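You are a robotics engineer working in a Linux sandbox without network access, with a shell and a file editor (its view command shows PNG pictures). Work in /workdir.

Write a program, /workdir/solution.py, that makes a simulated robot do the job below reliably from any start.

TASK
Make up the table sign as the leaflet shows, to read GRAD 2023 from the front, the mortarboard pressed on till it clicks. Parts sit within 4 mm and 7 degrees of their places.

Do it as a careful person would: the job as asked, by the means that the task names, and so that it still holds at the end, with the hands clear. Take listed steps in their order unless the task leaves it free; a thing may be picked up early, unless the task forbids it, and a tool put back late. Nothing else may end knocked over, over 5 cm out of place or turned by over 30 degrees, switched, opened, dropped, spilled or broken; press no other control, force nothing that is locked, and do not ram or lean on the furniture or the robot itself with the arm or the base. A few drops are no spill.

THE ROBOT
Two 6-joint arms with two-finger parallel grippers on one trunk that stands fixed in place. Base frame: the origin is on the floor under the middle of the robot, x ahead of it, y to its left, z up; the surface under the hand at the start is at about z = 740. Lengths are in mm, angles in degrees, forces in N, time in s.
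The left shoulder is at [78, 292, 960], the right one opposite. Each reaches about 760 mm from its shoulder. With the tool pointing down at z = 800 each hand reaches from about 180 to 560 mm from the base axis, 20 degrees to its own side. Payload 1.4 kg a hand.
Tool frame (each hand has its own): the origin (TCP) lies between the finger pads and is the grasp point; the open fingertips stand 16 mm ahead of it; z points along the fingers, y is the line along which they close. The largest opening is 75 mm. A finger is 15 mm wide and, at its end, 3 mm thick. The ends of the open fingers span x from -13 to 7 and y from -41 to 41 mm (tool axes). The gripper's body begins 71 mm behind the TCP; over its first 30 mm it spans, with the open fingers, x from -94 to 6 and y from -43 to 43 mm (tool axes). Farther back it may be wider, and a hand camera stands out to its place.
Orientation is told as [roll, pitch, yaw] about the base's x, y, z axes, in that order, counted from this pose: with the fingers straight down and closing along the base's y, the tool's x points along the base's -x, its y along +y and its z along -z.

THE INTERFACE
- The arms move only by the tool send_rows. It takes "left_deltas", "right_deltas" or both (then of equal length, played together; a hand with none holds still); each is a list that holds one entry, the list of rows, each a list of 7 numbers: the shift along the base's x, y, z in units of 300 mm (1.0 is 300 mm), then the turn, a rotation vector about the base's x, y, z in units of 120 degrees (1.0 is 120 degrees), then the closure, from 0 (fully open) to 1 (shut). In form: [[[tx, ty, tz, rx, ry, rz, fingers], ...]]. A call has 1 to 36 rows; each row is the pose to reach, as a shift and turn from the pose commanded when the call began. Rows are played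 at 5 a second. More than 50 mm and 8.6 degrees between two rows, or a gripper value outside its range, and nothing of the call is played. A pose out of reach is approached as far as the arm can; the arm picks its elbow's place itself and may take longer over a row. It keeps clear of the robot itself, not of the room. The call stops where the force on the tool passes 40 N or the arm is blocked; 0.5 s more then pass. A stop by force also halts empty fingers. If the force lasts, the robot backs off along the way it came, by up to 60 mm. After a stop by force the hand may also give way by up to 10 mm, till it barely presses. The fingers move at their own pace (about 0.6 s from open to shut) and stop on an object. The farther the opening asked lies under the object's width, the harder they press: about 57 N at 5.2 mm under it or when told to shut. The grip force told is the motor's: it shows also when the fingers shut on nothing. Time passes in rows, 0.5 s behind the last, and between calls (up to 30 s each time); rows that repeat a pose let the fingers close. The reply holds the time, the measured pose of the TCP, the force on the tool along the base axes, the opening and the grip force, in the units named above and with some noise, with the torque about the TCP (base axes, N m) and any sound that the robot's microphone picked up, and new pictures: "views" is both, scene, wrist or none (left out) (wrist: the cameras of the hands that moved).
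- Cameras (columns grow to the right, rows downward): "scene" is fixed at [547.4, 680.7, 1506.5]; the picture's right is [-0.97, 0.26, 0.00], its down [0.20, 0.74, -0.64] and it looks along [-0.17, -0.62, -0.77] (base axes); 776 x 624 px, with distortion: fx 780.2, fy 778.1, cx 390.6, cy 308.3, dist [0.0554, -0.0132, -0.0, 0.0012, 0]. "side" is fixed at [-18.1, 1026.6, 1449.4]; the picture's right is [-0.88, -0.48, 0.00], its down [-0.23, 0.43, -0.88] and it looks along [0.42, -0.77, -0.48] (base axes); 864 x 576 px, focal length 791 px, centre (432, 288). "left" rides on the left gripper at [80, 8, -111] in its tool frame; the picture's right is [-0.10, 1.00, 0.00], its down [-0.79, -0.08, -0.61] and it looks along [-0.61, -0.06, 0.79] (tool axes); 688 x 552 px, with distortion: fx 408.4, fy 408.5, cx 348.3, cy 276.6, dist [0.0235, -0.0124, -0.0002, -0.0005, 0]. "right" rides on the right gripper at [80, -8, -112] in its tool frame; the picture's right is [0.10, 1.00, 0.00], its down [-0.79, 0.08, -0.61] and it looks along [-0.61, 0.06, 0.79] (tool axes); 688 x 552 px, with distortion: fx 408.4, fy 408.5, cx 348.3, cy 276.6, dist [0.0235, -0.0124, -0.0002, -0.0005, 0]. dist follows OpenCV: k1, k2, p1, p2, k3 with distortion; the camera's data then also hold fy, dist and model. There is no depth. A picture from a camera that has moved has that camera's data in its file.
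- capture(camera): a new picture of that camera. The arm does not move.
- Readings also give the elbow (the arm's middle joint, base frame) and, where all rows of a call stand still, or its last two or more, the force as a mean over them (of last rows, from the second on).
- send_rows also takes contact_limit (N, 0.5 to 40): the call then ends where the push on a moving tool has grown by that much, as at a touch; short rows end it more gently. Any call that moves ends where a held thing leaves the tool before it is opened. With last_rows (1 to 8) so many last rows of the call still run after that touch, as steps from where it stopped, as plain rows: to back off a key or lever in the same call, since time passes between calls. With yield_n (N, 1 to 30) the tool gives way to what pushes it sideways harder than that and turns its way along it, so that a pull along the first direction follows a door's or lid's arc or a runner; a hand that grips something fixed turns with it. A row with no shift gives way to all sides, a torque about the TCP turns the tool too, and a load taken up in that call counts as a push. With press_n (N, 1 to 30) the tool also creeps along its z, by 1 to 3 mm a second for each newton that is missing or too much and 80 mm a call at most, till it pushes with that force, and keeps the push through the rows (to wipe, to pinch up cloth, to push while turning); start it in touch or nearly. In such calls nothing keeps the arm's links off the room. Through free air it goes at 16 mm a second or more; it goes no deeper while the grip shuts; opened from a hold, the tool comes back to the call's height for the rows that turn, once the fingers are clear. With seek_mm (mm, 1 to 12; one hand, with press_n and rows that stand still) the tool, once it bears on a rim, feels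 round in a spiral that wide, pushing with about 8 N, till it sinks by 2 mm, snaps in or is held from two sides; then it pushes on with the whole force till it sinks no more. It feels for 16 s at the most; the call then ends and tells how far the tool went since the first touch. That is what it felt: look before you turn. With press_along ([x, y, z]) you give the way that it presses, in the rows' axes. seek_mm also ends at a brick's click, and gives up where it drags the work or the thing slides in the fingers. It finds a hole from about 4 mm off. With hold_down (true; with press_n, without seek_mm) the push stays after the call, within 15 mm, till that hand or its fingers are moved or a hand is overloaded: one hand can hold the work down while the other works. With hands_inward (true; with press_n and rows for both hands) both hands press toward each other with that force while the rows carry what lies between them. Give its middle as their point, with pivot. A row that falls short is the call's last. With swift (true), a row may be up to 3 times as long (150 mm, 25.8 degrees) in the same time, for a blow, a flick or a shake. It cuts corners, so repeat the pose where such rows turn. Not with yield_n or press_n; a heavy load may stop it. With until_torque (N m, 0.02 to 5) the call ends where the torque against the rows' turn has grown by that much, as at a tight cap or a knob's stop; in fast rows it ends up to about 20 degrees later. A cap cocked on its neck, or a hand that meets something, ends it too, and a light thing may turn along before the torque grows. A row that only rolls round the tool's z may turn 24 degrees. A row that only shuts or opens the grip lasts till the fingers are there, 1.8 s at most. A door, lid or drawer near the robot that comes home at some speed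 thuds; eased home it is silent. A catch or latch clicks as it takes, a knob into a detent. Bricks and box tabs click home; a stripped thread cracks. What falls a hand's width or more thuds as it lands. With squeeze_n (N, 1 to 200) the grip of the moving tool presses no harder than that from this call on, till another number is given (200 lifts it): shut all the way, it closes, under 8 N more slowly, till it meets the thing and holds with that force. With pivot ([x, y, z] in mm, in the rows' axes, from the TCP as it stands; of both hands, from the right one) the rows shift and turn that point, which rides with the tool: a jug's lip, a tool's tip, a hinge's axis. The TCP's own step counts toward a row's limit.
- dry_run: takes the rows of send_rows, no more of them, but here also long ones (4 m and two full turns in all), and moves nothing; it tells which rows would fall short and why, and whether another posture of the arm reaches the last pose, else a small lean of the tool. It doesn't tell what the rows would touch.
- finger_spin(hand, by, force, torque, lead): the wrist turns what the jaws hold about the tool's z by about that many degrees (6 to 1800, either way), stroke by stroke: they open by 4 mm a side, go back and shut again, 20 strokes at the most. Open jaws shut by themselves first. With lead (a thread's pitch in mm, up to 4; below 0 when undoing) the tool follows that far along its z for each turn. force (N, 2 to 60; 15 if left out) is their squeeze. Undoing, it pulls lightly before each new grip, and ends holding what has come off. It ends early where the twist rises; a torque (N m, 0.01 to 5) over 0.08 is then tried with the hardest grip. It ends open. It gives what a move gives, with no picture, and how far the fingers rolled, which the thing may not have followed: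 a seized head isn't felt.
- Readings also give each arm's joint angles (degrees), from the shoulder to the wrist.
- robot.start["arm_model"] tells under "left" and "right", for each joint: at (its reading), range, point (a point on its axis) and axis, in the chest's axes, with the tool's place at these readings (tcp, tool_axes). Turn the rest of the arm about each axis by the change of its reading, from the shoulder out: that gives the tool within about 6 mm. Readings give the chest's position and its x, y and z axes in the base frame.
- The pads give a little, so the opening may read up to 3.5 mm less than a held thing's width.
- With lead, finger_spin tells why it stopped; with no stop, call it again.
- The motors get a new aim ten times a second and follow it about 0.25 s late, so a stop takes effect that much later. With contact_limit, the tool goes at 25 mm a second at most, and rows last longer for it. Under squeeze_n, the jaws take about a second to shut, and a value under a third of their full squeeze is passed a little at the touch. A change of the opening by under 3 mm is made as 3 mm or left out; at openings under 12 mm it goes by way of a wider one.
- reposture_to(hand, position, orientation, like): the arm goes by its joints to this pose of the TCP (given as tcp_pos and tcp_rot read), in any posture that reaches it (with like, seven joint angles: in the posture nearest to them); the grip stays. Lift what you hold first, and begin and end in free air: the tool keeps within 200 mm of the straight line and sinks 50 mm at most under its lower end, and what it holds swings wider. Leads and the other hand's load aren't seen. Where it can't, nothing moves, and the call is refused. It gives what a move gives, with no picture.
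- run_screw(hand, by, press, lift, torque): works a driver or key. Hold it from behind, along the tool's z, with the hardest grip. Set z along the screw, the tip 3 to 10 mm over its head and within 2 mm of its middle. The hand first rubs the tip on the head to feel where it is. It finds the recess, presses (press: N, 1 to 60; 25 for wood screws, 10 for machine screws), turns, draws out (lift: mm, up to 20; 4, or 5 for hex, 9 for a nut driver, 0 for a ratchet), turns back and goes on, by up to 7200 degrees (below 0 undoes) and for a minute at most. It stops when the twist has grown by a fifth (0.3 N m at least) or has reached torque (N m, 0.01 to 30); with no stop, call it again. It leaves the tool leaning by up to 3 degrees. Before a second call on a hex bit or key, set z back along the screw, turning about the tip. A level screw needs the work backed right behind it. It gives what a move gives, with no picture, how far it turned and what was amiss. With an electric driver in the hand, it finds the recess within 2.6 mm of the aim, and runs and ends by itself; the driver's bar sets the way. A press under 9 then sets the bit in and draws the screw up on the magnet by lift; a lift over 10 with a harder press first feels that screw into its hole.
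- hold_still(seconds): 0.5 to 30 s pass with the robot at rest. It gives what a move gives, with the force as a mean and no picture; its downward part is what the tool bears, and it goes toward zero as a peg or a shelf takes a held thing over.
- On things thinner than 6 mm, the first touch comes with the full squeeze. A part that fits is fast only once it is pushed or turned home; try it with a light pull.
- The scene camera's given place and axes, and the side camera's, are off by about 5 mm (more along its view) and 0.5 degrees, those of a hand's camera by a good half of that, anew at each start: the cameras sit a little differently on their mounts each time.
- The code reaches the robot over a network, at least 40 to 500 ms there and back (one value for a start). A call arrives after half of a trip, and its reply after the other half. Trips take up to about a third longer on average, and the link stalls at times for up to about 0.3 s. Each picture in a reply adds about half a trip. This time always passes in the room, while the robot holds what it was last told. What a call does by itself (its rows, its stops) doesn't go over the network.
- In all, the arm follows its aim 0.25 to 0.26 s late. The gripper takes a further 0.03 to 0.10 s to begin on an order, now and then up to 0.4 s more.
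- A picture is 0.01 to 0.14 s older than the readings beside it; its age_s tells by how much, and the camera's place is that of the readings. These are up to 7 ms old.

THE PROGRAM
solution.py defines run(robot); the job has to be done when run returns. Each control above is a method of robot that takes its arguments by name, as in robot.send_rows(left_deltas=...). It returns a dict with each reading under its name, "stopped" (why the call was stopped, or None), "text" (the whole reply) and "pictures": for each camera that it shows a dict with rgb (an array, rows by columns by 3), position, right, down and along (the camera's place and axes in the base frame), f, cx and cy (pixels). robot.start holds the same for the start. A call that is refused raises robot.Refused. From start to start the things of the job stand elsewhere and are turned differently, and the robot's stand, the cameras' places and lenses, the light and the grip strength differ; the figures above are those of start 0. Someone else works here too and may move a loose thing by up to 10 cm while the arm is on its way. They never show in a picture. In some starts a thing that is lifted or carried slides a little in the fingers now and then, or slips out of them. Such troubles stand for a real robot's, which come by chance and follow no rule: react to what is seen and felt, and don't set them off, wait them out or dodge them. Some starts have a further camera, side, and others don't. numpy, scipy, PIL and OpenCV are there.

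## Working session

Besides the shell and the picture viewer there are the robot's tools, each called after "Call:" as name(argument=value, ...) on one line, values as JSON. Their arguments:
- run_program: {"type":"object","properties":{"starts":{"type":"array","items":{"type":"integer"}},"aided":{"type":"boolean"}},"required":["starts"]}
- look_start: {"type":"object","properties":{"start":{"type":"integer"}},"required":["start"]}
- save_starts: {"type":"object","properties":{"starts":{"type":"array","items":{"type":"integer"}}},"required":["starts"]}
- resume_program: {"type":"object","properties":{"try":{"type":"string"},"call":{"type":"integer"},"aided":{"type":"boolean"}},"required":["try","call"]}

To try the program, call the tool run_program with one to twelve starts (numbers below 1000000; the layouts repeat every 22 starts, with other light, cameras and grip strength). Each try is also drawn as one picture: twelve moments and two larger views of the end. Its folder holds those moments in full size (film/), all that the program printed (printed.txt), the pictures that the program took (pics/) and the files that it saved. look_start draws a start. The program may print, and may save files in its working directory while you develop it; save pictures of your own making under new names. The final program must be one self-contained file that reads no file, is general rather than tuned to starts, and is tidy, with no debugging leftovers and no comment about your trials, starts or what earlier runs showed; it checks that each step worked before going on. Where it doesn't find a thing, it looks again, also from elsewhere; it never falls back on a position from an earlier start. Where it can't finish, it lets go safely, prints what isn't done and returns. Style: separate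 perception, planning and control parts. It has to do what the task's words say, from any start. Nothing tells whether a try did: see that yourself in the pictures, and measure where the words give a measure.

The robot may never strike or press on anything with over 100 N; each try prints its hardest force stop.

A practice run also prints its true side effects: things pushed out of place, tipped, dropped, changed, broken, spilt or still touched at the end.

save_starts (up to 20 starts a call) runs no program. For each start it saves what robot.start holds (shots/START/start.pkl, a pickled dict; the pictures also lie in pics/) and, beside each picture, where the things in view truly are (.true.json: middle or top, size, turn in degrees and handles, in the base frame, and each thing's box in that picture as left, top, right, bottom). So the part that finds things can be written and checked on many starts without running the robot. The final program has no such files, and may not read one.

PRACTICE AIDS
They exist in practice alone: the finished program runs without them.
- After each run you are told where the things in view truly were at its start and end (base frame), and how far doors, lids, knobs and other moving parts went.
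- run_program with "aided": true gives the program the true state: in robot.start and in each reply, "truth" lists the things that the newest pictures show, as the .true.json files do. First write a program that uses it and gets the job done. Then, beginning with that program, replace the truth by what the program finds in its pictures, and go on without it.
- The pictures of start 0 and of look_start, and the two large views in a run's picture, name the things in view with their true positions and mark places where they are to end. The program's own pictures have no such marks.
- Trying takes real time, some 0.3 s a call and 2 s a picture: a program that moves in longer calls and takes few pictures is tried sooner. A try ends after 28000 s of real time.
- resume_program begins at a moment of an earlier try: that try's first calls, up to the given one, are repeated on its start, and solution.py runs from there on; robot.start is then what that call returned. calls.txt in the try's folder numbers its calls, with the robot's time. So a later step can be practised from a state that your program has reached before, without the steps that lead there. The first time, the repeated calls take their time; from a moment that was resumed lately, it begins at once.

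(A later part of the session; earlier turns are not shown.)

```bash
cd /workdir; cat src/f_space.py src/g_plans.py
```

```text
# ======================================================================================
# Planning: room to move
# ======================================================================================

FAR = 60.0
TRANSIT_GAP = 22.0
PARKED = np.array([-20.0, -5.0, 100.0, 78.0, 90.0, -20.0])

Load = collections.namedtuple("Load", "shape local")


def block(low, high):
    return Shape(low, high, lambda points: box_distance(points, low, high)), np.eye(4)


# The table, the robot's stand and the wall.
FIXTURES = [block((-900, -1500, 0), (1500, 1500, TABLE_Z)),
            block((-900, -520, 0), (140, 520, 1020)),
            block((950, -1500, 0), (1500, 1500, 2500))]


def gaps_to(bodies, points, radii=0.0):
    """For each stack of balls, how far it is from the nearest of the bodies, up to FAR."""
    radii = np.broadcast_to(radii, points.shape[:-1])
    gaps = np.full(len(points), FAR)
    lows, highs = points.min(1), points.max(1)
    for shape, T in bodies:
        corners = apply(T, shell(shape.low, shape.high, 1e9))
        reach = FAR + radii.max()
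        near = ((lows < corners.max(0) + reach) & (highs > corners.min(0) - reach)).all(1)
        local = apply(inverse(T), points[near])
        gap = box_distance(local, shape.low, shape.high) - radii[near]
        close = gap < FAR / 2
        gap[close] = shape.distance(local[close]) - radii[near][close]
        gaps[near] = np.minimum(gaps[near], gap.min(1))
    return gaps


def gripper_gaps(bodies, tools, opening):
    """The clearance of a gripper at a stack of poses; its rear is given a wider berth."""
    balls = gripper_balls(round(opening))
    berth = 0.03 * np.linalg.norm(balls[:, [0, 2]] - (0, 16), axis=1)
    return gaps_to(bodies, apply(tools, balls[:, :3]), balls[:, 3] + berth)


class Space:
    """The room that an arm has among some bodies, with its opening and what it holds."""

    def __init__(self, arm, bodies, opening, load=None):
        self.arm, self.bodies, self.opening, self.load = arm, bodies + FIXTURES, opening, load

    def gaps(self, qs):
        """The clearance at each row of joint readings."""
        frames = self.arm.frames(qs)
        elbow, end, wrist = frames[1:4, :, :3, 3]
        links = np.stack([0.5 * elbow + 0.5 * end, 0.25 * elbow + 0.75 * end, end, wrist], 1)
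        gaps = np.minimum(gripper_gaps(self.bodies, frames[-1], self.opening),
                          gaps_to(self.bodies, links, 55.0))
        if self.load is not None:
            hull = apply(frames[-1] @ self.load.local, self.load.shape.hull)
            gaps = np.minimum(gaps, gaps_to(self.bodies, hull))
        return gaps

    def raised(self, q):
        """Readings that hold the tool higher than q does, and nearer the shoulder."""
        T = self.arm.frames(q)[-1]
        inward = unit((60, 300 * side_of(self.arm.hand), T[2, 3]) - T[:3, 3])
        moves = [shift(*(up * Z + back * inward)) @ T
                 for up, back in ((50, 0), (110, 0), (110, 60), (180, 60), (0, 80))]
        qs = self.arm.angles(np.array(moves + [T @ shift(z=-70)]))
        return list(qs[joint_room(qs) > 2])

    def route(self, goal, random):
        """Joint readings to pass, in straight legs, from here to the goal; None if barred."""
        start = self.arm.q
        ends = np.array([start, goal])
        end_gaps = self.gaps(ends)
        end_points = self.arm.frames(ends)[-1][:, :3, 3]

        def is_free(a, b):
            qs = np.linspace(a, b, int(abs(b - a).max() / 2.5) + 2)
            away = np.linalg.norm(self.arm.frames(qs)[-1][:, None, :3, 3] - end_points, axis=-1)
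            needed = np.minimum(TRANSIT_GAP, (0.8 * end_gaps - 1 + 0.25 * away).min(1))
            return np.all(self.gaps(qs) >= needed)

        vias = self.raised(start) + self.raised(goal) + self.raised((start + goal) / 2) + [PARKED]
        for extra in (0, 25, 60):
            drawn = (random.uniform(np.minimum(start, goal) - 25, np.maximum(start, goal) + 25,
                                    (4 * extra + 1, 6)))
            drawn = drawn[(joint_room(drawn) > 5) & (self.gaps(drawn) > TRANSIT_GAP)][:extra]
            route = shortest_route([start, goal] + vias + list(drawn), is_free)
            if route is not None:
                return route
        return None


def shortest_route(nodes, is_free):
    """The shortest way from the first node to the second, testing legs only as they are needed."""
    nodes = np.array(nodes)
    lengths = np.linalg.norm((nodes[:, None] - nodes) * (1, 1, 1, 0.6, 0.6, 0.3), axis=-1) + 10
    tested = set()
    for _ in range(150):
        before = csgraph.dijkstra(lengths, indices=0, return_predecessors=True)[1]
        if before[1] < 0:
            break
        chain = [1]
        while chain[0] != 0:
            chain.insert(0, before[chain[0]])
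        for leg in set(zip(chain, chain[1:])) - tested:
            if not is_free(*nodes[list(leg)]):
                lengths[leg] = lengths[leg[::-1]] = 0
                break
            tested.add(leg)
        else:
            return nodes[chain[1:]]
    return None


# ======================================================================================
# Planning: ways to take hold
# ======================================================================================

TIP_HEIGHT = 3.0

# The tool's pose in the thing's frame, the width that it grips, the opening with which it comes
# and goes, and a cost.
Grasp = collections.namedtuple("Grasp", "local width opening cost")


def jaws(point, closing, outward, width, gapes, cost=0.0, pad=9.0):
    """The grasps, either way round, that pinch a point from the outward side."""
    return [Grasp(pose(np.c_[np.cross(outward, y), y, -outward], point + pad * outward), width,
                  min(width + gape, FULL_OPENING), cost + 3.0 * i)
            for y in (closing, -closing) for i, gape in enumerate(gapes)]


def leaning(axis, toward, angle):
    return axis * np.cos(angle * RAD) + toward * np.sin(angle * RAD)


@functools.lru_cache(None)
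def seating_grasps(kind):
    """The grasps with which a part can be set in its seat."""
    if kind == "cap":
        middle = Z * (BOARD_LOW + BOARD_TOP) / 2
        return [grasp for lean in range(-50, 51, 10) for grasp in
                jaws(middle, X, leaning(Z, Y, lean), 2 * BOARD, (21, 10), abs(lean) / 8, pad=5.0)]
    top = Z * (shape_of(kind).high[2] - 9)
    return [grasp for lean in range(-40, 41, 10) for grasp in
            jaws(top, Y, leaning(Z, X, lean), 2 * HALF_THICKNESS, (14,), abs(lean) / 5, pad=0.0)]


@functools.lru_cache(None)
def picking_grasps(kind):
    """The grasps with which a part can be taken from the table, however it rests."""
    grasps = list(seating_grasps(kind))
    if kind == "cap":
        for angle, lean in itertools.product((-50, 50), range(-40, 41, 20)):
            closing = leaning(X, Y, angle)
            outward = leaning(-Z, np.cross(Z, closing), lean)
            grasps += jaws(Z * 2.5, closing, outward, 2 * CROWN, (20,), 5.0)
        return grasps
    half, _, height = shape_of(kind).high
    for face, lean in itertools.product((-Y, Y), range(-50, 51, 10)):
        depth = TIP_HEIGHT - HALF_THICKNESS + 7 * (np.cos(lean * RAD) + abs(np.sin(lean * RAD)))
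        for z, cost in ((FOOT / 2 + 1, 0.0), (height - 0.75 * half, 6.0)):
            grasps += jaws(z * Z + depth * face, X, leaning(face, -Z, lean), 2 * half, (22, 10),
                           cost + abs(lean - 20) / 15)
    for angle in range(50, 311, 20):
        foot = np.array([(half - 10) * np.sin(angle * RAD), 0, FOOT / 2 + 1])
        grasps += jaws(foot, Y, leaning(Z, X, angle), 2 * HALF_THICKNESS, (20,), 3.0, pad=5.0)
    return grasps


@functools.lru_cache(None)
def sliding_grasps():
    """The grasps by which the plinth is slid: across its upper tier, or between two slots."""
    grasps = []
    for lean in range(-45, 46, 15):
        for x in range(-120, 121, 40):
            grasps += jaws(np.array([x, 30, UPPER_TIER - 14]), Y, leaning(Z, X, lean), 60.0, (15,),
                           abs(x) / 20)
        for x in (-66, 0, 66) if abs(lean) >= 30 else ():
            grasps += jaws(np.array([x, 30, UPPER_TIER + 3.5]), X, leaning(Z, Y, lean), 13.4, (24,),
                           6 + abs(x) / 10)
    return grasps


# ======================================================================================
# Planning: the moves of the job
# ======================================================================================

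HOVER = 55.0
LEAST_ROOM = 4.0
LEAST_GAP = 1.5
STAND_OFF = 50.0

Reach = collections.namedtuple("Reach", "merit hand grasp")
Handover = collections.namedtuple("Handover", "merit q grasp")
Slide = collections.namedtuple("Slide", "merit reach goal in_the_way")


def best_first(options):
    return sorted(options, key=lambda option: -option.merit)


def nominal_room(hand, tools):
    return joint_room(joint_angles(hand, tools))


def reach_merits(room, cost):
    return np.where(room > LEAST_ROOM, np.minimum(room, 20) - cost, -np.inf)


def sign_at(T, steps):
    """The bodies of the plinth at a pose, with the parts of so many steps in their seats."""
    return [(shape_of("plinth"), T)] + [(shape_of(kind), T @ seat) for kind, seat in SEATS[:steps]]


def sweep(start, goal):
    """The poses through which the plinth passes on its way to a goal."""
    distance, angle = apart(goal, start)
    shares = np.linspace(0, 1, int(max(distance / 20, angle / 6)) + 2)
    return np.array([between(start, goal, share) for share in shares])


def grasp_gaps(bodies, T, grasps):
    """The clearance of each grasp on a thing at T, as the hand comes down on it."""
    gaps = np.zeros(len(grasps))
    for opening in {grasp.opening for grasp in grasps}:
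        which = [i for i, grasp in enumerate(grasps) if grasp.opening == opening]
        tools = np.array([shift(z=z) @ T @ grasps[i].local for i in which for z in (0, 18, 45)])
        gaps[which] = gripper_gaps(bodies, tools, opening).reshape(-1, 3).min(1)
    return gaps


@functools.lru_cache(None)
def free_seating_grasps(step):
    """The seating grasps for a step that keep clear of the sign as it stands by then."""
    kind, seat = SEATS[step]
    grasps = seating_grasps(kind)
    gaps = grasp_gaps(sign_at(np.eye(4), step), seat, grasps)
    return [grasp for grasp, gap in zip(grasps, gaps) if gap > 3]


@functools.lru_cache(None)
def meeting_poses(hand):
    """Easy poses of a tool in the room between the arms, with their joint readings."""
    random = np.random.default_rng(1)
    tools = np.tile(np.eye(4), (80000, 1, 1))
    tools[:, :3, :3] = Rotation.from_quat(random.standard_normal((len(tools), 4))).as_matrix()
    tools[:, :3, 3] = random.uniform((260, -300, 820), (580, 300, 980), (len(tools), 3))
    qs = joint_angles(hand, tools)
    easy = (joint_room(qs) > 12) & (tools[:, 2, 2] < 0.1)
    return tools[easy], qs[easy]


class Planner:
    """Chooses grasps, handovers, places and viewpoints for the world as it is believed to be."""

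    def __init__(self, world):
        self.world, self.arms, self.random = world, world.arms, np.random.default_rng(2)

    def load(self, hand):
        part = self.world.held(hand)
        return part and Load(part.shape, part.local)

    def space(self, hand, opening):
        """The room that a hand has now, the other arm included."""
        bodies = self.world.bodies([self.world.held(hand)]) + self.arms[other(hand)].bodies()
        return Space(self.arms[hand], bodies, opening, self.load(hand))

    def route(self, hand, q, opening):
        if not joint_room(q) > 0:
            return None
        return self.space(hand, opening).route(q, self.random)

    # ----- Grasps

    def reaches(self, shape, T, grasps, bodies, hands=HANDS):
        """The ways, best first, in which a hand can come down on a thing at T among some bodies."""
        tools = T @ np.array([grasp.local for grasp in grasps])
        found = []
        for hand in hands:
            room = np.minimum(*(joint_room(self.arms[hand].angles(shift(z=z) @ tools))
                                for z in (0, HOVER)))
            found += [Reach(merit, hand, grasp) for grasp, merit
                      in zip(grasps, reach_merits(room, [grasp.cost for grasp in grasps]))
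                      if merit > -np.inf]
        gaps = grasp_gaps([(shape, T)] + FIXTURES, T, [reach.grasp for reach in found])
        found = [reach for reach, gap in zip(found, gaps) if gap > LEAST_GAP]
        gaps = grasp_gaps(bodies, T, [reach.grasp for reach in found])
        return best_first(reach._replace(merit=reach.merit + min(gap, 10))
                          for reach, gap in zip(found, gaps) if gap > LEAST_GAP)

    def picks(self, part):
        return self.reaches(part.shape, part.pose, picking_grasps(part.kind),
                            self.world.bodies([part]))

    def still_free(self, thing, planned, reach):
        """Whether a reach that was planned for a thing at one pose does for it as it lies now."""
        return (thing.known and np.all(np.less(apart(thing.pose, planned), (25, 15)))
                and bool(self.reaches(thing.shape, thing.pose, [reach.grasp],
                                      self.world.bodies([thing]), [reach.hand])))

    def can_seat(self, step, hand, grasp):
        """Whether a hand can set the part that it holds in its seat without a new grasp."""
        closing = X if SEATS[step][0] == "cap" else Y
        return (abs(grasp.local[:3, 1] @ closing) > 0.9
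                and bool(self.seatings(step, self.world.plinth.pose, [grasp], [hand])))

    def seatings(self, step, plinth, grasps=None, hands=HANDS):
        """The ways to set the part of a step in its seat, with the plinth at a pose."""
        kind, seat = SEATS[step]
        bodies = sign_at(plinth, step) + self.world.bodies(self.world.things)
        return self.reaches(shape_of(kind), plinth @ seat, grasps or free_seating_grasps(step),
                            bodies, hands)

    @staticmethod
    def deliveries(kind, picks, seatings):
        """The picks, best first, that lead to a seating at once or by way of the other hand."""
        found = []
        for pick in picks:
            direct = [seating.merit + 10 for seating in seatings
                      if seating.hand == pick.hand and seating.grasp is pick.grasp]
            far_from_top = (pick.grasp.local[2, 2] > 0.3 if kind == "cap" else
                            apply(pick.grasp.local, 9 * Z)[2] < 2 * FOOT)
            passed = [seating.merit for seating in seatings
                      if seating.hand != pick.hand and far_from_top]
            if direct + passed:
                found.append(pick._replace(merit=pick.merit + max(direct + passed)))
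        return best_first(found)

    def delivery(self, part, step):
        """The best pick from which a part gets to its seat, or None."""
        seatings = self.seatings(step, self.world.plinth.pose)
        found = []
        for pick in self.deliveries(part.kind, self.picks(part), seatings)[:16]:
            if any(s.hand == pick.hand and s.grasp is pick.grasp for s in seatings):
                return pick
            handover = self.handover(part, pick.hand, pick.grasp, seatings)
            if handover is not None:
                found.append(pick._replace(merit=pick.merit + handover.merit))
            if len(found) == 5:
                break
        return max(found, key=lambda pick: pick.merit, default=None)

    # ----- Passing a part from hand to hand

    def handover(self, part, giver, held, seatings):
        """The best way for the other hand to take a part over with a seating grasp, or None."""
        taker = other(giver)
        bodies = self.world.bodies([part])
        tools, qs = meeting_poses(giver)
        poses = tools @ inverse(held.local)
        middles = apply(poses, part.shape.centre[None])
        below = middles * (1, 1, 0) + (TABLE_Z + 20) * Z
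        large = self.world.bodies(self.world.parts) + FIXTURES[1:]
        safety = 0.2 * gaps_to(large, below, 40.0) - 0.04 * (middles[:, 0, 2] - TABLE_Z)
        found = []
        for seating in [seating for seating in seatings if seating.hand == taker][:5]:
            grasp = seating.grasp
            way_in = np.array([grasp.local @ shift(z=-back) for back in (0, 15, 30, STAND_OFF)])
            if gripper_gaps([(gripper_shape(held.opening), held.local)], way_in,
                            grasp.opening).min() < 8:
                continue
            taking = joint_angles(taker, poses @ grasp.local)
            room = np.minimum(joint_room(qs), joint_room(taking))
            travel = abs(qs - PARKED).sum(1) + abs(np.nan_to_num(taking) - PARKED).sum(1)
            merits = np.minimum(room, 25) + safety - 0.01 * travel + seating.merit
            order = np.argsort(-np.where(room > 10, merits, -np.inf))[:min(60, np.sum(room > 10))]
            for chunk in np.array_split(order, 4) if len(order) >= 4 else ():
                i = next((i for i in chunk[self._can_meet(
                    giver, tools[chunk], held, poses[chunk] @ grasp.local, grasp, bodies)]), None)
                if i is not None:
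                    found.append(Handover(merits[i], self.arms[giver].angles(tools[i]), grasp))
                    break
        return max(found, key=lambda handover: handover.merit, default=None)

    def _can_meet(self, giver, giving, held, taking, grasp, bodies):
        """Which pairs of tool poses leave both hands room to come and go."""
        free = np.ones(len(giving), bool)
        for hand, tools, opening in ((giver, giving, held.opening),
                                     (other(giver), taking, grasp.opening)):
            for back in (0, STAND_OFF):
                qs = self.arms[hand].angles(tools @ shift(z=-back))
                free &= joint_room(qs) > 6
                if free.any():
                    free[free] = Space(self.arms[hand], bodies, opening).gaps(qs[free]) > 25
        return free

    # ----- Setting a part down in a better place

    def resting_place(self, part, step, hand, grasp, rest, slide=None):
        """A place to lay a part with this grasp, from which it gets to its seat: merit and pose."""
        plinth = self.world.plinth.pose
        way = sweep(plinth, slide.goal) if slide else [plinth]
        loose = self.world.bodies([part, self.world.plinth])
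        taken = loose + [(self.world.plinth.shape, T) for T in way] + FIXTURES[1:]
        spots = lattice((250, -450, 0), (610, 450, 0), 30)
        free = gaps_to(taken, spots[:, None] + (TABLE_Z + 8) * Z, part.shape.radius)
        spots, free = spots[free > 12], free[free > 12]
        turns = np.array([part.shape.resting(rot_z(angle) @ rest) for angle in range(0, 360, 20)])
        poses = np.tile(turns, (len(spots), 1, 1))
        poses[:, :3, 3] += np.repeat(spots, len(turns), axis=0)
        room = np.minimum(*(nominal_room(hand, shift(z=z) @ poses @ grasp.local) for z in (0, HOVER)))
        merits = reach_merits(room - 4, 0) + 0.2 * np.repeat(np.minimum(free, 40), len(turns))
        poses, merits = poses[merits > -np.inf], merits[merits > -np.inf]

        seatings = self.seatings(step, way[-1])
        grasps = picking_grasps(part.kind)
        lying = turns[0] @ np.array([grasp.local for grasp in grasps])
        grasps = [g for g, tool in zip(grasps, lying) if tool[2, 2] < -0.6]
        onward = self.deliveries(part.kind, [Reach(-g.cost, h, g) for g in grasps for h in HANDS],
                                 seatings)
        if not onward or not len(poses):
            return None
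        merits = merits + np.max([pick.merit + reach_merits(
            nominal_room(pick.hand, poses @ pick.grasp.local) - 4, 0) for pick in onward[:40]], 0)
        merits -= 0.01 * np.linalg.norm(poses[:, :3, 3] - part.pose[:3, 3], axis=1)
        order = np.argsort(-merits)[:np.sum(merits > -np.inf)]
        for i in np.r_[order[:10], order[10:400:10]]:
            if (self.reaches(part.shape, poses[i], [grasp], self.world.bodies([part]), [hand])
                    and self.deliveries(part.kind, self.reaches(
                        part.shape, poses[i], grasps, loose + sign_at(way[-1], step)), seatings)):
                return merits[i], poses[i]
        return None

    def relocation(self, part, step, slide=None):
        """The best pick for laying a part in a better place, or None."""
        picks = self.picks(part)
        rest, _ = nearest_rest(part.shape, part.pose)
        found = []
        for pick in picks[:3] + picks[3::max(len(picks) // 8, 1)]:
            place = self.resting_place(part, step, pick.hand, pick.grasp, rest, slide)
            if place is not None:
                found.append(pick._replace(merit=pick.merit + place[0]))
            if len(found) == 3:
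                break
        return max(found, key=lambda pick: pick.merit, default=None)

    # ----- Sliding the plinth to where the hands reach all its seats

    def seat_merits(self, poses, step):
        """How well each hand reaches a step's seat, for a stack of poses of the plinth."""
        seat = poses @ SEATS[step][1]
        return {hand: np.max([reach_merits(np.minimum(*(
            nominal_room(hand, shift(z=z) @ seat @ grasp.local) for z in (0, HOVER))) - 3,
            2 * grasp.cost) for grasp in free_seating_grasps(step)], 0) for hand in HANDS}

    def seats_in_reach(self, steps):
        plinth = self.world.plinth.pose
        return all(max(self.seat_merits(plinth[None], step).values()) > 0
                   and self.seatings(step, plinth) for step in steps)

    def slide(self, parts):
        """The best move of the plinth, given the parts that are left by step; None for no move."""
        plinth, leaflet = self.world.plinth, self.world.bodies(self.world.things)
        now = plinth.pose
        places = lattice((330, -100, -60), (470, 100, 60), 20)
        goals = rot_z(places[:, 2] + heading(now[:, 0]))
        goals[:, :3, 3] = np.c_[places[:, :2], np.full(len(places), now[2, 3])]
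        goals, turns = np.concatenate([now[None], goals]), np.r_[0, places[:, 2]]
        moved = np.linalg.norm(goals[:, :3, 3] - now[:3, 3], axis=1)
        merits = -0.02 * moved - 0.06 * abs(turns) - 6.0 * (moved > 0)
        merits[1:] -= 100 * (gaps_to(FIXTURES[1:] + leaflet, apply(goals[1:], plinth.shape.hull)) < 50)
        seats = {step: self.seat_merits(goals, step) for step in parts}
        picks = {step: self.reaches(part.shape, part.pose, picking_grasps(part.kind), leaflet)
                 for step, part in parts.items() if part.known}
        for step, by_hand in seats.items():
            either = np.maximum(*by_hand.values())
            takers = {other(pick.hand) for pick in picks.get(step, ()) if pick.merit > 15}
            merits = merits + 0.4 * np.max([either - 12] + [by_hand[hand] for hand in takers], 0)

        reaches = self.reaches(plinth.shape, now, sliding_grasps(),
                               self.world.bodies([plinth]))
        holds = np.array([reach.merit + reach_merits(nominal_room(
            reach.hand, goals @ reach.grasp.local) - 4, 0) for reach in reaches]).reshape(-1, len(goals))
        merits[1:] += 0.3 * (holds.max(0, initial=-np.inf)[1:] - 45)
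        found = []
        for i in np.argsort(-merits)[:min(np.sum(merits > -50), 150)]:
            if found and merits[i] < found[0].merit:
                break
            way = sweep(now, goals[i])
            reach = reaches[holds[:, i].argmax()] if i else None
            if i and not self._can_slide(reach, way):
                continue
            in_the_way = [step for step in picks
                          if self._in_the_way(parts[step], step, picks[step], way, i > 0)]
            found = best_first(found + [Slide(merits[i] - 4 * len(in_the_way), reach, goals[i],
                                              in_the_way)])
        return found[0] if found else None

    def _can_slide(self, reach, way):
        plinth, arm = self.world.plinth, self.arms[reach.hand]
        fixed = self.world.bodies(self.world.things)
        gaps = gaps_to(fixed + FIXTURES[1:], apply(way, plinth.shape.hull))
        qs = arm.angles(way @ reach.grasp.local)
        return (gaps.min() > min(gaps[0] - 1, 25) and joint_room(qs).min() > LEAST_ROOM
                and Space(arm, fixed, reach.grasp.opening).gaps(qs).min() > 25)

    def _in_the_way(self, part, step, picks, way, moves):
        """Whether the plinth would run into a part, or the sign would hem it in."""
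        if moves:
            gaps = gaps_to([(self.world.plinth.shape, np.eye(4))],
                           apply(inverse(way) @ part.pose, part.shape.hull))
            if gaps.min() < min(gaps[0] - 1, 20):
                return True
        grasps = [pick.grasp for pick in picks[:12]]
        return not np.any(grasp_gaps(sign_at(way[-1], step), part.pose, grasps) > 8)

    # ----- Viewpoints

    def viewpoints(self, hand, target, distance, facing=None, watched=None):
        """Joint readings, best first, from which a hand's camera sees a point well.

        With facing, the point lies on a flat thing with that normal, to be seen from either side.
        """
        arm, count = self.arms[hand], 6000
        mount = self.world.cameras[hand].local
        yaw, pitch, roll = self.random.uniform((-150, -30, -50), (150, 65, 50), (count, 3)).T
        tools = rot_z(yaw) @ rot_y(-pitch) @ rot_x(roll) @ DOWN
        spots = self.random.uniform((-0.3, -0.4, 1), (0.3, -0.18, 1), (count, 3))
        depths = self.random.uniform(0.9, 1.9, count)
        spots = apply(mount, spots * distance * depths[:, None])
        tools[:, :3, 3] = target - (tools[:, :3, :3] @ spots[..., None])[..., 0]
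        eyes = apply(tools, mount[None, :3, 3])[:, 0]
        sights = unit(eyes - target)
        qs = joint_angles(hand, tools)
        merits = (reach_merits(joint_room(qs) - 4, 12 * depths)
                  - 0.02 * abs(np.nan_to_num(qs) - arm.q).sum(1))
        if facing is None:
            merits += 20 * np.minimum(sights[:, 2], 0.85)
        else:
            merits += 30 * np.minimum(abs(sights @ facing), 0.75) - 20 * abs(sights[:, 2] - 0.5)
        merits[tools[:, 2, 3] < TABLE_Z + 80] = -np.inf
        order = np.argsort(-merits)[:np.sum(merits > -np.inf)]
        screens = self.world.bodies([watched]) + self.arms[other(hand)].bodies()
        lines = target + np.linspace(0.15, 0.9, 16)[:, None] * (eyes[order] - target)[:, None]
        order = order[gaps_to(screens, lines) > 10]
        space = self.space(hand, FULL_OPENING)
        for first in range(0, len(order), 50):
            qs = arm.angles(tools[order[first:first + 50]])
            qs = qs[joint_room(qs) > LEAST_ROOM]
            yield from qs[space.gaps(qs) > 32] if len(qs) else ()
```

```bash
cd /workdir; cat src/h_control.py src/i_job.py; cat dev/hooks.py dev/build.py dev/lg.sh
```

```text
# ======================================================================================
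# Control
# ======================================================================================

# The longest shift and turn of a row.
BRISK, STEADY, GENTLE = (36.0, 7.5), (14.0, 3.0), (4.0, 1.0)
MOST_ROWS = 36


class Trouble(Exception):
    """A step didn't work."""


def friction_lag(hand, q, way):
    """How far friction keeps each joint behind its aim as it turns one way or the other."""
    load = abs(gravity_levers(hand, q))
    return ((0.16, 0, 0, 0.26, 0.28, 0.22)
            + load * np.where(way > 0, (0, 0.28, 0.21, 0.3, 0.3, 0), (0, 0.4, 0.31, 0.3, 0.3, 0)))


def spaced(start, end, pose_at, pace):
    """The points of a straight line at which the tool's poses are no more than a row apart."""
    count = 1
    while True:
        points = np.linspace(start, end, count + 1)
        poses = [pose_at(point) for point in points]
        excess = np.max([np.divide(apart(a, b), pace) for a, b in zip(poses, poses[1:])])
        if excess <= 1:
            return list(points[1:])
        count = max(count + 1, int(count * excess))


class Rig:
    """Moves the arms and takes pictures, and keeps the world up to date with the replies."""

    def __init__(self, robot, world, planner):
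        self.robot, self.world, self.planner, self.arms = robot, world, planner, world.arms
        self.aims = {hand: arm.read for hand, arm in self.arms.items()}
        self.aim_is_exact = dict.fromkeys(HANDS, False)
        self.openings = dict.fromkeys(HANDS, FULL_OPENING)
        self.widths = {}

    def _take(self, reply):
        self.world.take(reply)
        for hand in HANDS:
            part = self.world.held(hand)
            if part is not None and abs(self.arms[hand].opening - self.widths[hand]) > 4:
                self.world.lose(part)
                part.tumbled = True
                raise Trouble(f"the {part.kind} slipped from the {hand} hand")

    def play(self, hand, poses, **options):
        """Sends the aim through some poses, as they are read; gives the last reply."""
        for first in range(0, len(poses), MOST_ROWS):
            chunk = poses[first:first + MOST_ROWS]
            steps = np.array([difference(T, self.aims[hand]) for T in chunk])
            closure = np.full(len(chunk), 1 - self.openings[hand] / FULL_OPENING)
            rows = np.c_[steps[:, :3] / 300, steps[:, 3:] / 120, closure]
            reply = self.robot.send_rows(**{hand + "_deltas": [rows.tolist()]}, **options)
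            self.aims[hand] = chunk[-1]
            try:
                self._take(reply)
            finally:
                if reply["stopped"] or "press_n" in options:
                    self.aims[hand], self.aim_is_exact[hand] = self.arms[hand].read, False
            if reply["stopped"]:
                if not options:
                    raise Trouble(f"the {hand} arm was stopped: {reply['stopped']}")
                break
        return reply

    def _follow(self, hand, qs, **options):
        """Moves through joint readings, aiming ahead of each joint by its friction."""
        last = self.arms[hand].q
        lead = np.nan_to_num(joint_angles(hand, self.aims[hand]) - last)
        if not np.all(joint_room(np.array(qs)) > -10):
            raise Trouble(f"the {hand} arm can't reach")
        aims = []
        for q in qs:
            way = np.sign(q - last) * (abs(q - last) > 0.03)
            lag = friction_lag(hand, q, way)
            lead = np.where(way == 0, lead, way * np.clip(way * lead, 0.9 * lag, 2.2 * lag))
            last = np.where(way == 0, last, q)
            aims.append(tool_pose(hand, last + lead))
        poses, before = [], self.aims[hand]
        for aim in aims:
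            poses += [between(before, aim, share)
                      for share in spaced(0, 1, functools.partial(between, before, aim), (48, 8.4))]
            before = aim
        return self.play(hand, poses + poses[-1:] * 2, **options)

    def _fix_aim(self, hand):
        """Rows count from the last aim, which isn't told after a stop: this sets it anew."""
        T = self.arms[hand].read
        orientation = Rotation.from_matrix((T @ DOWN)[:3, :3]).as_euler("xyz", degrees=True)
        try:
            reply = self.robot.reposture_to(hand=hand, position=T[:3, 3].tolist(),
                                            orientation=orientation.tolist())
        except self.robot.Refused:
            return
        self.aims[hand], self.aim_is_exact[hand] = T, True
        self._take(reply)

    def travel(self, hand, q, opening=None):
        """Goes to joint readings by a free route, opening as asked on the way."""
        arm = self.arms[hand]
        if not self.aim_is_exact[hand] and arm.pose[2, 3] > TABLE_Z + 40:
            self._fix_aim(hand)
        opening = self.openings[hand] if opening is None else opening
        route = self.planner.route(hand, q, max(opening, arm.opening))
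        if route is None:
            raise Trouble(f"no free route for the {hand} arm")
        self.openings[hand] = opening
        qs, pose_at = [], functools.partial(tool_pose, hand)
        for start, end in zip([arm.q, *route], route):
            leg = [start] + spaced(start, end, pose_at, BRISK)
            qs += [0.65 * start + 0.35 * leg[1], *leg[1:-1], 0.35 * leg[-2] + 0.65 * end, end]
        self._follow(hand, qs)

    def park(self, hand):
        if abs(self.arms[hand].q - PARKED).max() > 3:
            self.travel(hand, PARKED)

    def glide(self, hand, T, pace=STEADY, **options):
        """Moves the tool in a straight line to a true pose."""
        arm = self.arms[hand]
        pose_at = functools.partial(between, arm.pose, T)
        shares = [0.0] + spaced(0, 1, pose_at, pace)
        shares.insert(-1, 0.3 * shares[-2] + 0.7)
        qs = arm.angles(np.array([pose_at(share) for share in shares]))
        return self._follow(hand, list(qs[1:] - qs[0] + arm.q), **options)

    def settle(self, hand, T, tolerance, point=(0.0, 0.0, 0.0), slack=1.0):
        """Glides to a pose, and corrects till a point of the tool is within a tolerance of its place.

        Its height may be off by slack times as much.
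        """
        for count in range(6):
            now = self.arms[hand].pose
            miss = np.linalg.norm((apply(now, point) - apply(T, point)) / (1, 1, slack))
            if miss < tolerance * (1 + 0.1 * count) and apart(now, T)[1] < 0.6 + tolerance / 2:
                return
            if count >= 2 and apart(now, T)[0] > 6:
                raise Trouble(f"the {hand} hand is held up")
            self.glide(hand, T)

    def set_opening(self, hand, opening):
        self.openings[hand] = opening
        self.play(hand, [self.aims[hand]] * 4)

    def grip(self, hand, width):
        """Shuts the fingers, and tells whether they hold something of that width."""
        self.set_opening(hand, 0.0)
        self.widths[hand] = self.arms[hand].opening
        return -5 < self.widths[hand] - width < 2.5

    def press(self, hand, force, rows=6, **options):
        """Pushes straight down with a force."""
        return self.play(hand, [self.aims[hand]] * rows, press_n=force, press_along=[0, 0, -1],
                         **options)

    def picture(self, camera):
        return self.world.develop(camera, self.robot.capture(camera=camera)["pictures"][camera])

    def look(self, cameras, first=()):
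        """Takes pictures, and gives the best fit of each thing that they show."""
        scores = {}
        for camera in cameras:
            for thing, score in self.world.observe(self.picture(camera), first).items():
                scores[thing] = max(score, scores.get(thing, 0))
        return scores


# ======================================================================================
# The job
# ======================================================================================

MOST_TROUBLES = 30
SURVEY_SPOTS = ((520, 0), (500, 280), (330, 0), (650, 120), (330, 300), (640, 400))


def is_seated(part, seat, distance=2.5, angle=5.0):
    middle = part.shape.centre
    return (np.linalg.norm(apply(part.local, middle) - apply(seat, middle)) < distance
            and apart(part.local, seat)[1] < angle)


class Job:
    def __init__(self, robot):
        self.start = robot.start
        self.world = World(robot.start)
        self.planner = Planner(self.world)
        self.rig = Rig(robot, self.world, self.planner)
        self.plinth, self.arms = self.world.plinth, self.world.arms
        self.fixed_cameras = [name for name in ("scene", "side") if name in self.world.cameras]
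        self.seated = {}

    def run(self):
        pictures = [self.world.develop(name, self.start["pictures"][name])
                    for name in self.fixed_cameras + list(HANDS)]
        self.world.find_leaflet(pictures)
        for picture in pictures:
            self.world.observe(picture)
        troubles = 0
        while len(self.seated) < len(SEATS) and troubles < MOST_TROUBLES:
            try:
                self.advance()
            except Trouble as trouble:
                print(f"Trying again: {trouble}.")
                troubles += 1
        for hand in HANDS:
            self.rig.park(hand)

    def parts_left(self):
        """The parts that aren't seated yet, by step. Of two alike, each goes to the far seat."""
        steps = [step for step in range(len(SEATS)) if step not in self.seated]
        steps.sort(key=lambda step: (self.plinth.pose @ SEATS[step][1])[1, 3])
        loose = [part for part in self.world.parts if part not in self.seated.values()]
        loose.sort(key=lambda part: -part.middle[1] if part.known else 0)
        parts = {}
        for step in steps:
            parts[step] = next(part for part in loose
                               if part.kind == SEATS[step][0] and part not in parts.values())
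        return dict(sorted(parts.items()))

    def advance(self):
        """Does the next thing that is needed."""
        step = min(set(range(len(SEATS))) - set(self.seated))
        for hand in HANDS:
            part = self.world.held(hand)
            if part is not None:
                return self.deliver(part, step)
        self.survey()
        parts = self.parts_left()
        if not self.planner.seats_in_reach(parts):
            return self.move_plinth(parts)
        part = parts[step]
        pick = self.planner.delivery(part, step)
        if pick is None:
            return self.relocate(part, step)
        self.pick(part, pick)
        self.deliver(part, step)

    # ----- Looking

    def survey(self):
        """Looks over the table from the parked hands, and from elsewhere for what is missing."""
        for hand in HANDS:
            self.rig.park(hand)
        self.rig.look(self.fixed_cameras + list(HANDS))
        for (x, y), hand in itertools.product(SURVEY_SPOTS, HANDS):
            if all(thing.known for thing in self.world.things):
                return
            if self.watch(hand, np.array([x, y * side_of(hand), TABLE_Z]), 330):
                self.rig.look([hand] + self.fixed_cameras)
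                self.rig.park(hand)
        missing = [thing.kind for thing in self.world.things if not thing.known]
        if missing:
            raise Trouble(f"can't find {', '.join(missing)}")

    def watch(self, hand, target, distance, facing=None, thing=None):
        """Brings a free hand's camera to bear on a point; gives the cameras that do."""
        for q in itertools.islice(self.planner.viewpoints(hand, target, distance, facing, thing), 3):
            if self.planner.route(hand, q, FULL_OPENING) is not None:
                self.rig.travel(hand, q, FULL_OPENING)
                return [hand]
        return []

    # ----- Taking hold

    def close_on(self, thing, reach):
        """Brings a hand down on a thing, looking on the way, and shuts it."""
        rig, hand, grasp = self.rig, reach.hand, reach.grasp
        planned = thing.pose
        rig.travel(hand, self.arms[hand].angles(shift(z=HOVER) @ planned @ grasp.local),
                   grasp.opening)
        rig.look(self.fixed_cameras[:1])
        picture = rig.picture(hand)
        score = self.world.observe(picture, [thing]).get(thing, 0)
        if thing.known and score < SURE_FIT and thing is not self.plinth:
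            score = self.world.confirm(picture, thing)
        if not score or not self.planner.still_free(thing, planned, reach):
            raise Trouble(f"the {thing.kind} isn't where it was")
        rig.glide(hand, shift(z=20) @ thing.pose @ grasp.local)
        if thing not in rig.look([hand], [thing]) or not self.planner.still_free(thing, planned, reach):
            self.lift(hand)
            raise Trouble(f"the {thing.kind} isn't where it was")
        rig.settle(hand, shift(z=20) @ thing.pose @ grasp.local, 2.5)
        rig.settle(hand, thing.pose @ grasp.local, 1.5)
        if not rig.grip(hand, grasp.width):
            rig.set_opening(hand, grasp.opening)
            self.lift(hand)
            raise Trouble(f"the {hand} hand missed the {thing.kind}")

    def lift(self, hand, height=HOVER):
        self.rig.glide(hand, shift(z=height) @ self.arms[hand].pose)

    def pick(self, part, reach):
        self.close_on(part, reach)
        self.world.attach(part, reach.hand, reach.grasp.local)
        self.grasp = reach.grasp
        self.lift(reach.hand)
        self.rig.look([reach.hand], [part])

    def held_grasp(self, part):
        return self.grasp._replace(local=inverse(part.local))

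    # ----- Making room

    def move_plinth(self, parts):
        slide = self.planner.slide(parts)
        if slide is None or slide.reach is None:
            raise Trouble("found no way to bring the plinth within reach")
        for step in slide.in_the_way:
            self.relocate(parts[step], step, slide)
        for hand in HANDS:
            self.rig.park(hand)
        rig, plinth, hand, grasp = self.rig, self.plinth, slide.reach.hand, slide.reach.grasp
        self.close_on(plinth, slide.reach)
        hold = inverse(plinth.pose) @ self.arms[hand].pose
        rig.glide(hand, slide.goal @ hold)
        self.world.put(plinth, None, laid_flat(plinth.shape, self.arms[hand].pose @ inverse(hold)),
                       (6, 6, 0.15, 0.1, 0.1, 4))
        rig.glide(hand, plinth.pose @ hold)
        rig.set_opening(hand, grasp.opening)
        self.lift(hand)
        rig.look([hand], [plinth])

    def relocate(self, part, step, slide=None):
        for hand in HANDS:
            self.rig.park(hand)
        pick = self.planner.relocation(part, step, slide)
        if pick is None:
            raise Trouble(f"found no way to move the {part.kind}")
        rest, _ = nearest_rest(part.shape, part.pose)
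        self.pick(part, pick)
        self.lay_down(part, step, rest, slide)

    def lay_down(self, part, step, rest, slide=None):
        rig, hand, grasp = self.rig, part.parent.hand, self.held_grasp(part)
        place = self.planner.resting_place(part, step, hand, grasp, rest, slide)
        if place is None:
            raise Trouble(f"found no place for the {part.kind}")
        T = place[1]
        rig.travel(hand, self.arms[hand].angles(shift(z=HOVER) @ T @ grasp.local))
        rig.look([hand], [part])
        rig.settle(hand, shift(z=1.0) @ T @ inverse(part.local), 2.0)
        self.world.put(part, None, laid_flat(part.shape, part.pose), (3, 3, 0.15, 0.1, 0.1, 3))
        rig.set_opening(hand, grasp.opening)
        self.lift(hand)
        rig.look([hand], [part])

    # ----- From the hand to the seat

    def deliver(self, part, step):
        hand = part.parent.hand
        grasp = self.held_grasp(part)
        if not self.planner.can_seat(step, hand, grasp):
            handover = self.planner.handover(part, hand, grasp,
                                             self.planner.seatings(step, self.plinth.pose))
            if handover is None:
                return self.lay_down(part, step, part.shape.rests[0])
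            self.hand_over(part, handover)
        self.seat(part, step)

    def hand_over(self, part, handover):
        rig, giver = self.rig, part.parent.hand
        taker, grasp = other(giver), handover.grasp
        rig.park(taker)
        rig.travel(giver, handover.q)
        rig.look([giver], [part])
        rig.travel(taker, self.arms[taker].angles(part.pose @ grasp.local @ shift(z=-STAND_OFF)),
                   grasp.opening)
        if part not in rig.look([taker, giver], [part]):
            raise Trouble(f"can't see the {part.kind} in the {giver} hand")
        rig.settle(taker, part.pose @ grasp.local @ shift(z=-28), 2.5)
        rig.look([taker], [part])
        rig.settle(taker, part.pose @ grasp.local, 1.2)
        if not rig.grip(taker, grasp.width):
            rig.set_opening(taker, grasp.opening)
            rig.glide(taker, self.arms[taker].pose @ shift(z=-STAND_OFF))
            raise Trouble(f"the {taker} hand missed the {part.kind}")
        self.world.attach(part, taker, grasp.local)
        opening, self.grasp = self.grasp.opening, grasp
        rig.set_opening(giver, opening)
        rig.glide(giver, self.arms[giver].pose @ shift(z=-STAND_OFF))
        rig.look([giver, taker], [part])

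    def seat(self, part, step):
        rig, hand, plinth = self.rig, part.parent.hand, self.plinth
        arm, seat = self.arms[hand], SEATS[step][1]
        depth = PIN_TOP - POST_TOP if part.kind == "cap" else FOOT

        def over_seat(height):
            return plinth.pose @ shift(z=height) @ seat @ inverse(part.local)

        def height():
            return (inverse(plinth.pose @ seat) @ part.pose)[2, 3]

        rig.park(other(hand))
        rig.travel(hand, arm.angles(over_seat(HOVER - 10)))
        rig.look([hand], [plinth, part])
        cameras = self.watch(other(hand), part.middle, 190, plinth.pose[:3, 1], part) + [hand]
        for attempt in range(4):
            seen = rig.look(cameras, [plinth, part])
            if plinth not in seen or part not in seen:
                raise Trouble(f"can't see the {part.kind} over its seat")
            rig.settle(hand, over_seat(depth + 6), 2.0, part.local[:3, 3], slack=1.5)
            rig.look([hand], [plinth, part])
            rig.settle(hand, over_seat(depth + 3.5), 0.6, part.local[:3, 3], slack=4)
            rig.glide(hand, over_seat(-1), GENTLE)
            if height() > 6:
                rig.press(hand, 8, seek_mm=3 + attempt)
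            if height() < 6:
                break
            rig.glide(hand, over_seat(depth + 15))
        else:
            raise Trouble(f"the {part.kind} didn't go into its seat")
        if part.kind == "cap":
            rig.press(hand, 20, 15)
        self.world.put(part, plinth, seat, (0.3, 0.2, 1.5, 1, 1, 1))
        rig.set_opening(hand, self.grasp.opening)
        self.lift(hand)
        rig.look(cameras, [plinth, part])
        self.seated[step] = part


def run(robot):
    Job(robot).run()


# ---- DEV HOOKS
import time as _time, pickle as _pickle, traceback as _tb
np.set_printoptions(precision=1,suppress=True,linewidth=250)
_KIND={'sign plinth':'plinth','mortarboard':'cap','g-shaped letter':'G','r-shaped letter':'R','a-shaped letter':'A','d-shaped letter':'D','two-shaped numeral':'2','zero-shaped numeral':'0','three-shaped numeral':'3'}
_S={'n':0,'pic':0,'clock':0,'moves':[],'calls':0}
_log=open('log.txt','w')
def _p(*a): print(f"[{_S['calls']} {_S['clock']:.0f}]",*a,file=_log,flush=True)
def _draw(world,pic,scale=1.25,gamma=0.7):
    im=(255*(pic.rgb[...,::-1]/255.)**gamma).astype(np.uint8)
    im=cv2.resize(im,None,fx=scale,fy=scale,interpolation=cv2.INTER_CUBIC)
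    back=inverse(world.cameras[pic.camera].pose)
    for t in world.things:
        if not t.known: continue
        T=back@t.pose;o=visible_outline(pic,t.shape,T,world._screens(pic,[t]))
        if len(o.points)==0: continue
        px,n,_=project_outline(pic,o,T);off,w=nearest_edges(pic,px,n,1.5)
        for p,ok in zip(px[::2],((w>0)&(abs(off)<0.8))[::2]): cv2.circle(im,tuple(np.round(((p+0.5)*scale-0.5)*16).astype(int)),10,(0,255,0) if ok else (0,0,255),-1,cv2.LINE_AA,4)
    return im[::-1,::-1] if pic.camera in HANDS else im
def _wrap(cls,name,post=None,pre=None):
    f=getattr(cls,name)
    def g(self,*a,**k):
        c=pre(self,*a,**k) if pre else None
        r=f(self,*a,**k)
        if post: post(self,r,c,*a,**k)
        return r
    setattr(cls,name,g)
def _rel(w,t):
    if not t.known: return '?'
    if t is w.plinth or t.parent is None: return f"{t.middle}@{heading(t.pose[:,0]):.0f}"
    T=inverse(w.plinth.pose)@t.pose if w.plinth.known else t.pose
    s=min((s for k,s in SEATS if k==t.kind),key=lambda s:apart(s,T)[0]);d=difference(T,s)
    return f"seat{d}" if np.linalg.norm(d[:3])<70 else f"held{difference(t.local,_S.get('l0',t.local))}"
def _obs(w,r,c,pic,first=()):
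    _S['pic']+=1
    lost=[t.kind for t in w.things if c[0][t] and not t.known];new=[t.kind for t in w.things if not c[0][t] and t.known]
    _p('   pic',_S['pic'],pic.camera,' '.join(f"{t.kind[:2]}{'*' if t in first else ''}:{s:.2f}" for t,s in r.items()),'| MISS' if any(t not in r for t in first) else '',('LOST',lost) if lost else '',('NEW',new) if new else '',' '.join(t.kind+_rel(w,t) for t in first if t is not w.plinth or len(first)==1),f"{_time.process_time()-c[1]:.1f}s")
    if DRAW: cv2.imwrite(f"o{_S['pic']:03d}_{pic.camera}.jpg",_draw(w,pic),[1,80])
_wrap(World,'observe',_obs,lambda w,*a,**k:({t:t.known for t in w.things},_time.process_time()))
_wrap(World,'attach',lambda w,r,c,part,*a:_S.update(l0=part.local))
_wrap(World,'confirm',lambda w,r,c,pic,t:_p('   confirm',t.kind,r))
def _gl(rig,r,c,hand,T,*a,**k):
    arm=rig.arms[hand];_p('   glide',hand[0],f"{apart(c,T)[0]:.1f} err",difference(arm.pose,T),'F',arm.force,'w',arm.opening)
_wrap(Rig,'glide',_gl,lambda rig,hand,*a,**k:rig.arms[hand].pose)
_wrap(Rig,'travel',lambda rig,r,c,hand,q,*a:_p('   travel',hand[0],q.round(),'err',(rig.arms[hand].q-q).round(2).tolist(),rig.arms[hand].pose[:3,3]))
_wrap(Rig,'grip',lambda rig,r,c,hand,w:_p('   grip',hand[0],w,rig.arms[hand].opening,r,'moved',difference(rig.arms[hand].pose,c)),lambda rig,hand,w:rig.arms[hand].pose)
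_wrap(Rig,'press',lambda rig,r,c,hand,*a,**k:_p('   press',hand[0],a,k,'moved',difference(rig.arms[hand].pose,c),'F',rig.arms[hand].force),lambda rig,hand,*a,**k:rig.arms[hand].pose)
def _gname(g):
    L=g.local;p=apply(L,9*Z)
    return f"{'xyz'[np.argmax(abs(L[:3,1]))]}{p.round().astype(int).tolist()}z{L[:3,2].round(2).tolist()}c{np.sign(L[2,0]):+.0f}o{g.opening:.0f}"
def _nm(x):
    if isinstance(x,Thing): return x.kind
    if isinstance(x,Reach): return f"{x.hand} {_gname(x.grasp)} m{x.merit:.0f}"
    if isinstance(x,Handover): return f"{_gname(x.grasp)} m{x.merit:.0f}"
    if isinstance(x,Slide): return f"goal {x.goal[:2,3]}@{heading(x.goal[:,0]):.0f} clear {x.in_the_way} {x.reach and _nm(x.reach)}"
    return str(x) if isinstance(x,(int,str)) else ''
for _n in JOBSTEPS:
    if hasattr(Job,_n): _wrap(Job,_n,None,lambda job,*a,_n=_n,**k:_p(_n.upper(),*map(_nm,a)))
_wrap(Planner,'slide',lambda pl,r,c,*a,**k:_p('SLIDE',r and _nm(r)))
class _Robot:
    def __init__(s,robot): s.r=robot;s.start=robot.start;s.Refused=robot.Refused
    def __getattr__(s,name):
        def f(**k):
            r=getattr(s.r,name)(**k);_S['calls']+=1;_S['clock']=r.get('clock',_S['clock'])
            extra=[l for l in r.get('text','').split('\n') if l.split(':')[0] not in r or 'sound' in l]
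            if name!='capture' and (r.get('stopped') or any(w in r['text'].lower() for w in ('sound','click','thud','short','felt','sank'))): _p('   !!',name,r.get('stopped'),[l for l in r['text'].split('\n') if not l.startswith(('left','right','chest','clock'))][:6])
            if name!='capture': _S['moves'].append((name,k,{a:b for a,b in r.items() if a not in('pictures','text')},dict(_S['job'].rig.aims) if 'job' in _S else None))
            return r
        return f
_print=print
def print(*a,**k):
    _print(*a,**k)
    if 'file' not in k: _p('PRINT',*a)
_wrap(Job,'run',None,lambda job:_S.update(job=job))
_run=run
def run(robot):
    t0=_time.process_time()
    try: _run(_Robot(robot))
    except Exception: _print(_tb.format_exc()[-1500:]);_p(_tb.format_exc())
    _print(f"calls {_S['calls']} pics {_S['pic']} clock {_S['clock']:.0f} cpu {_time.process_time()-t0:.0f}")
    _pickle.dump(_S['moves'],open('moves.pkl','wb'))
import glob,sys
s=''.join(open(f).read() for f in sorted(glob.glob('/workdir/src/*.py')))
if len(sys.argv)>1:
    s+=f"\nDRAW={'d' in sys.argv[1]}\nJOBSTEPS='survey close_on move_plinth relocate lay_down hand_over seat press_home inspect recover find_fallen'.split()\n"+''.join(a+'\n' for a in sys.argv[2:])+open('/workdir/dev/hooks.py').read()
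open('/workdir/solution.py','w').write(s);compile(s,'s','exec')
#!/bin/bash
# usage: lg.sh run from_call to_call
awk -v a=$2 -v b=$3 '{n=substr($1,2)+0} /^\[/ && n>=a && n<=b' /workdir/runs/$1/log.txt | sed -E 's/ (G|R|A|D|2|0|3|ca):0\.[0-9]+//g; s/ err \[[-0-9., ]+\] \[/ [/; s/  +/ /g; s/\[ /[/g' | grep -v 'travel . \[-20. -5' | cut -c1-${4:-170}
```

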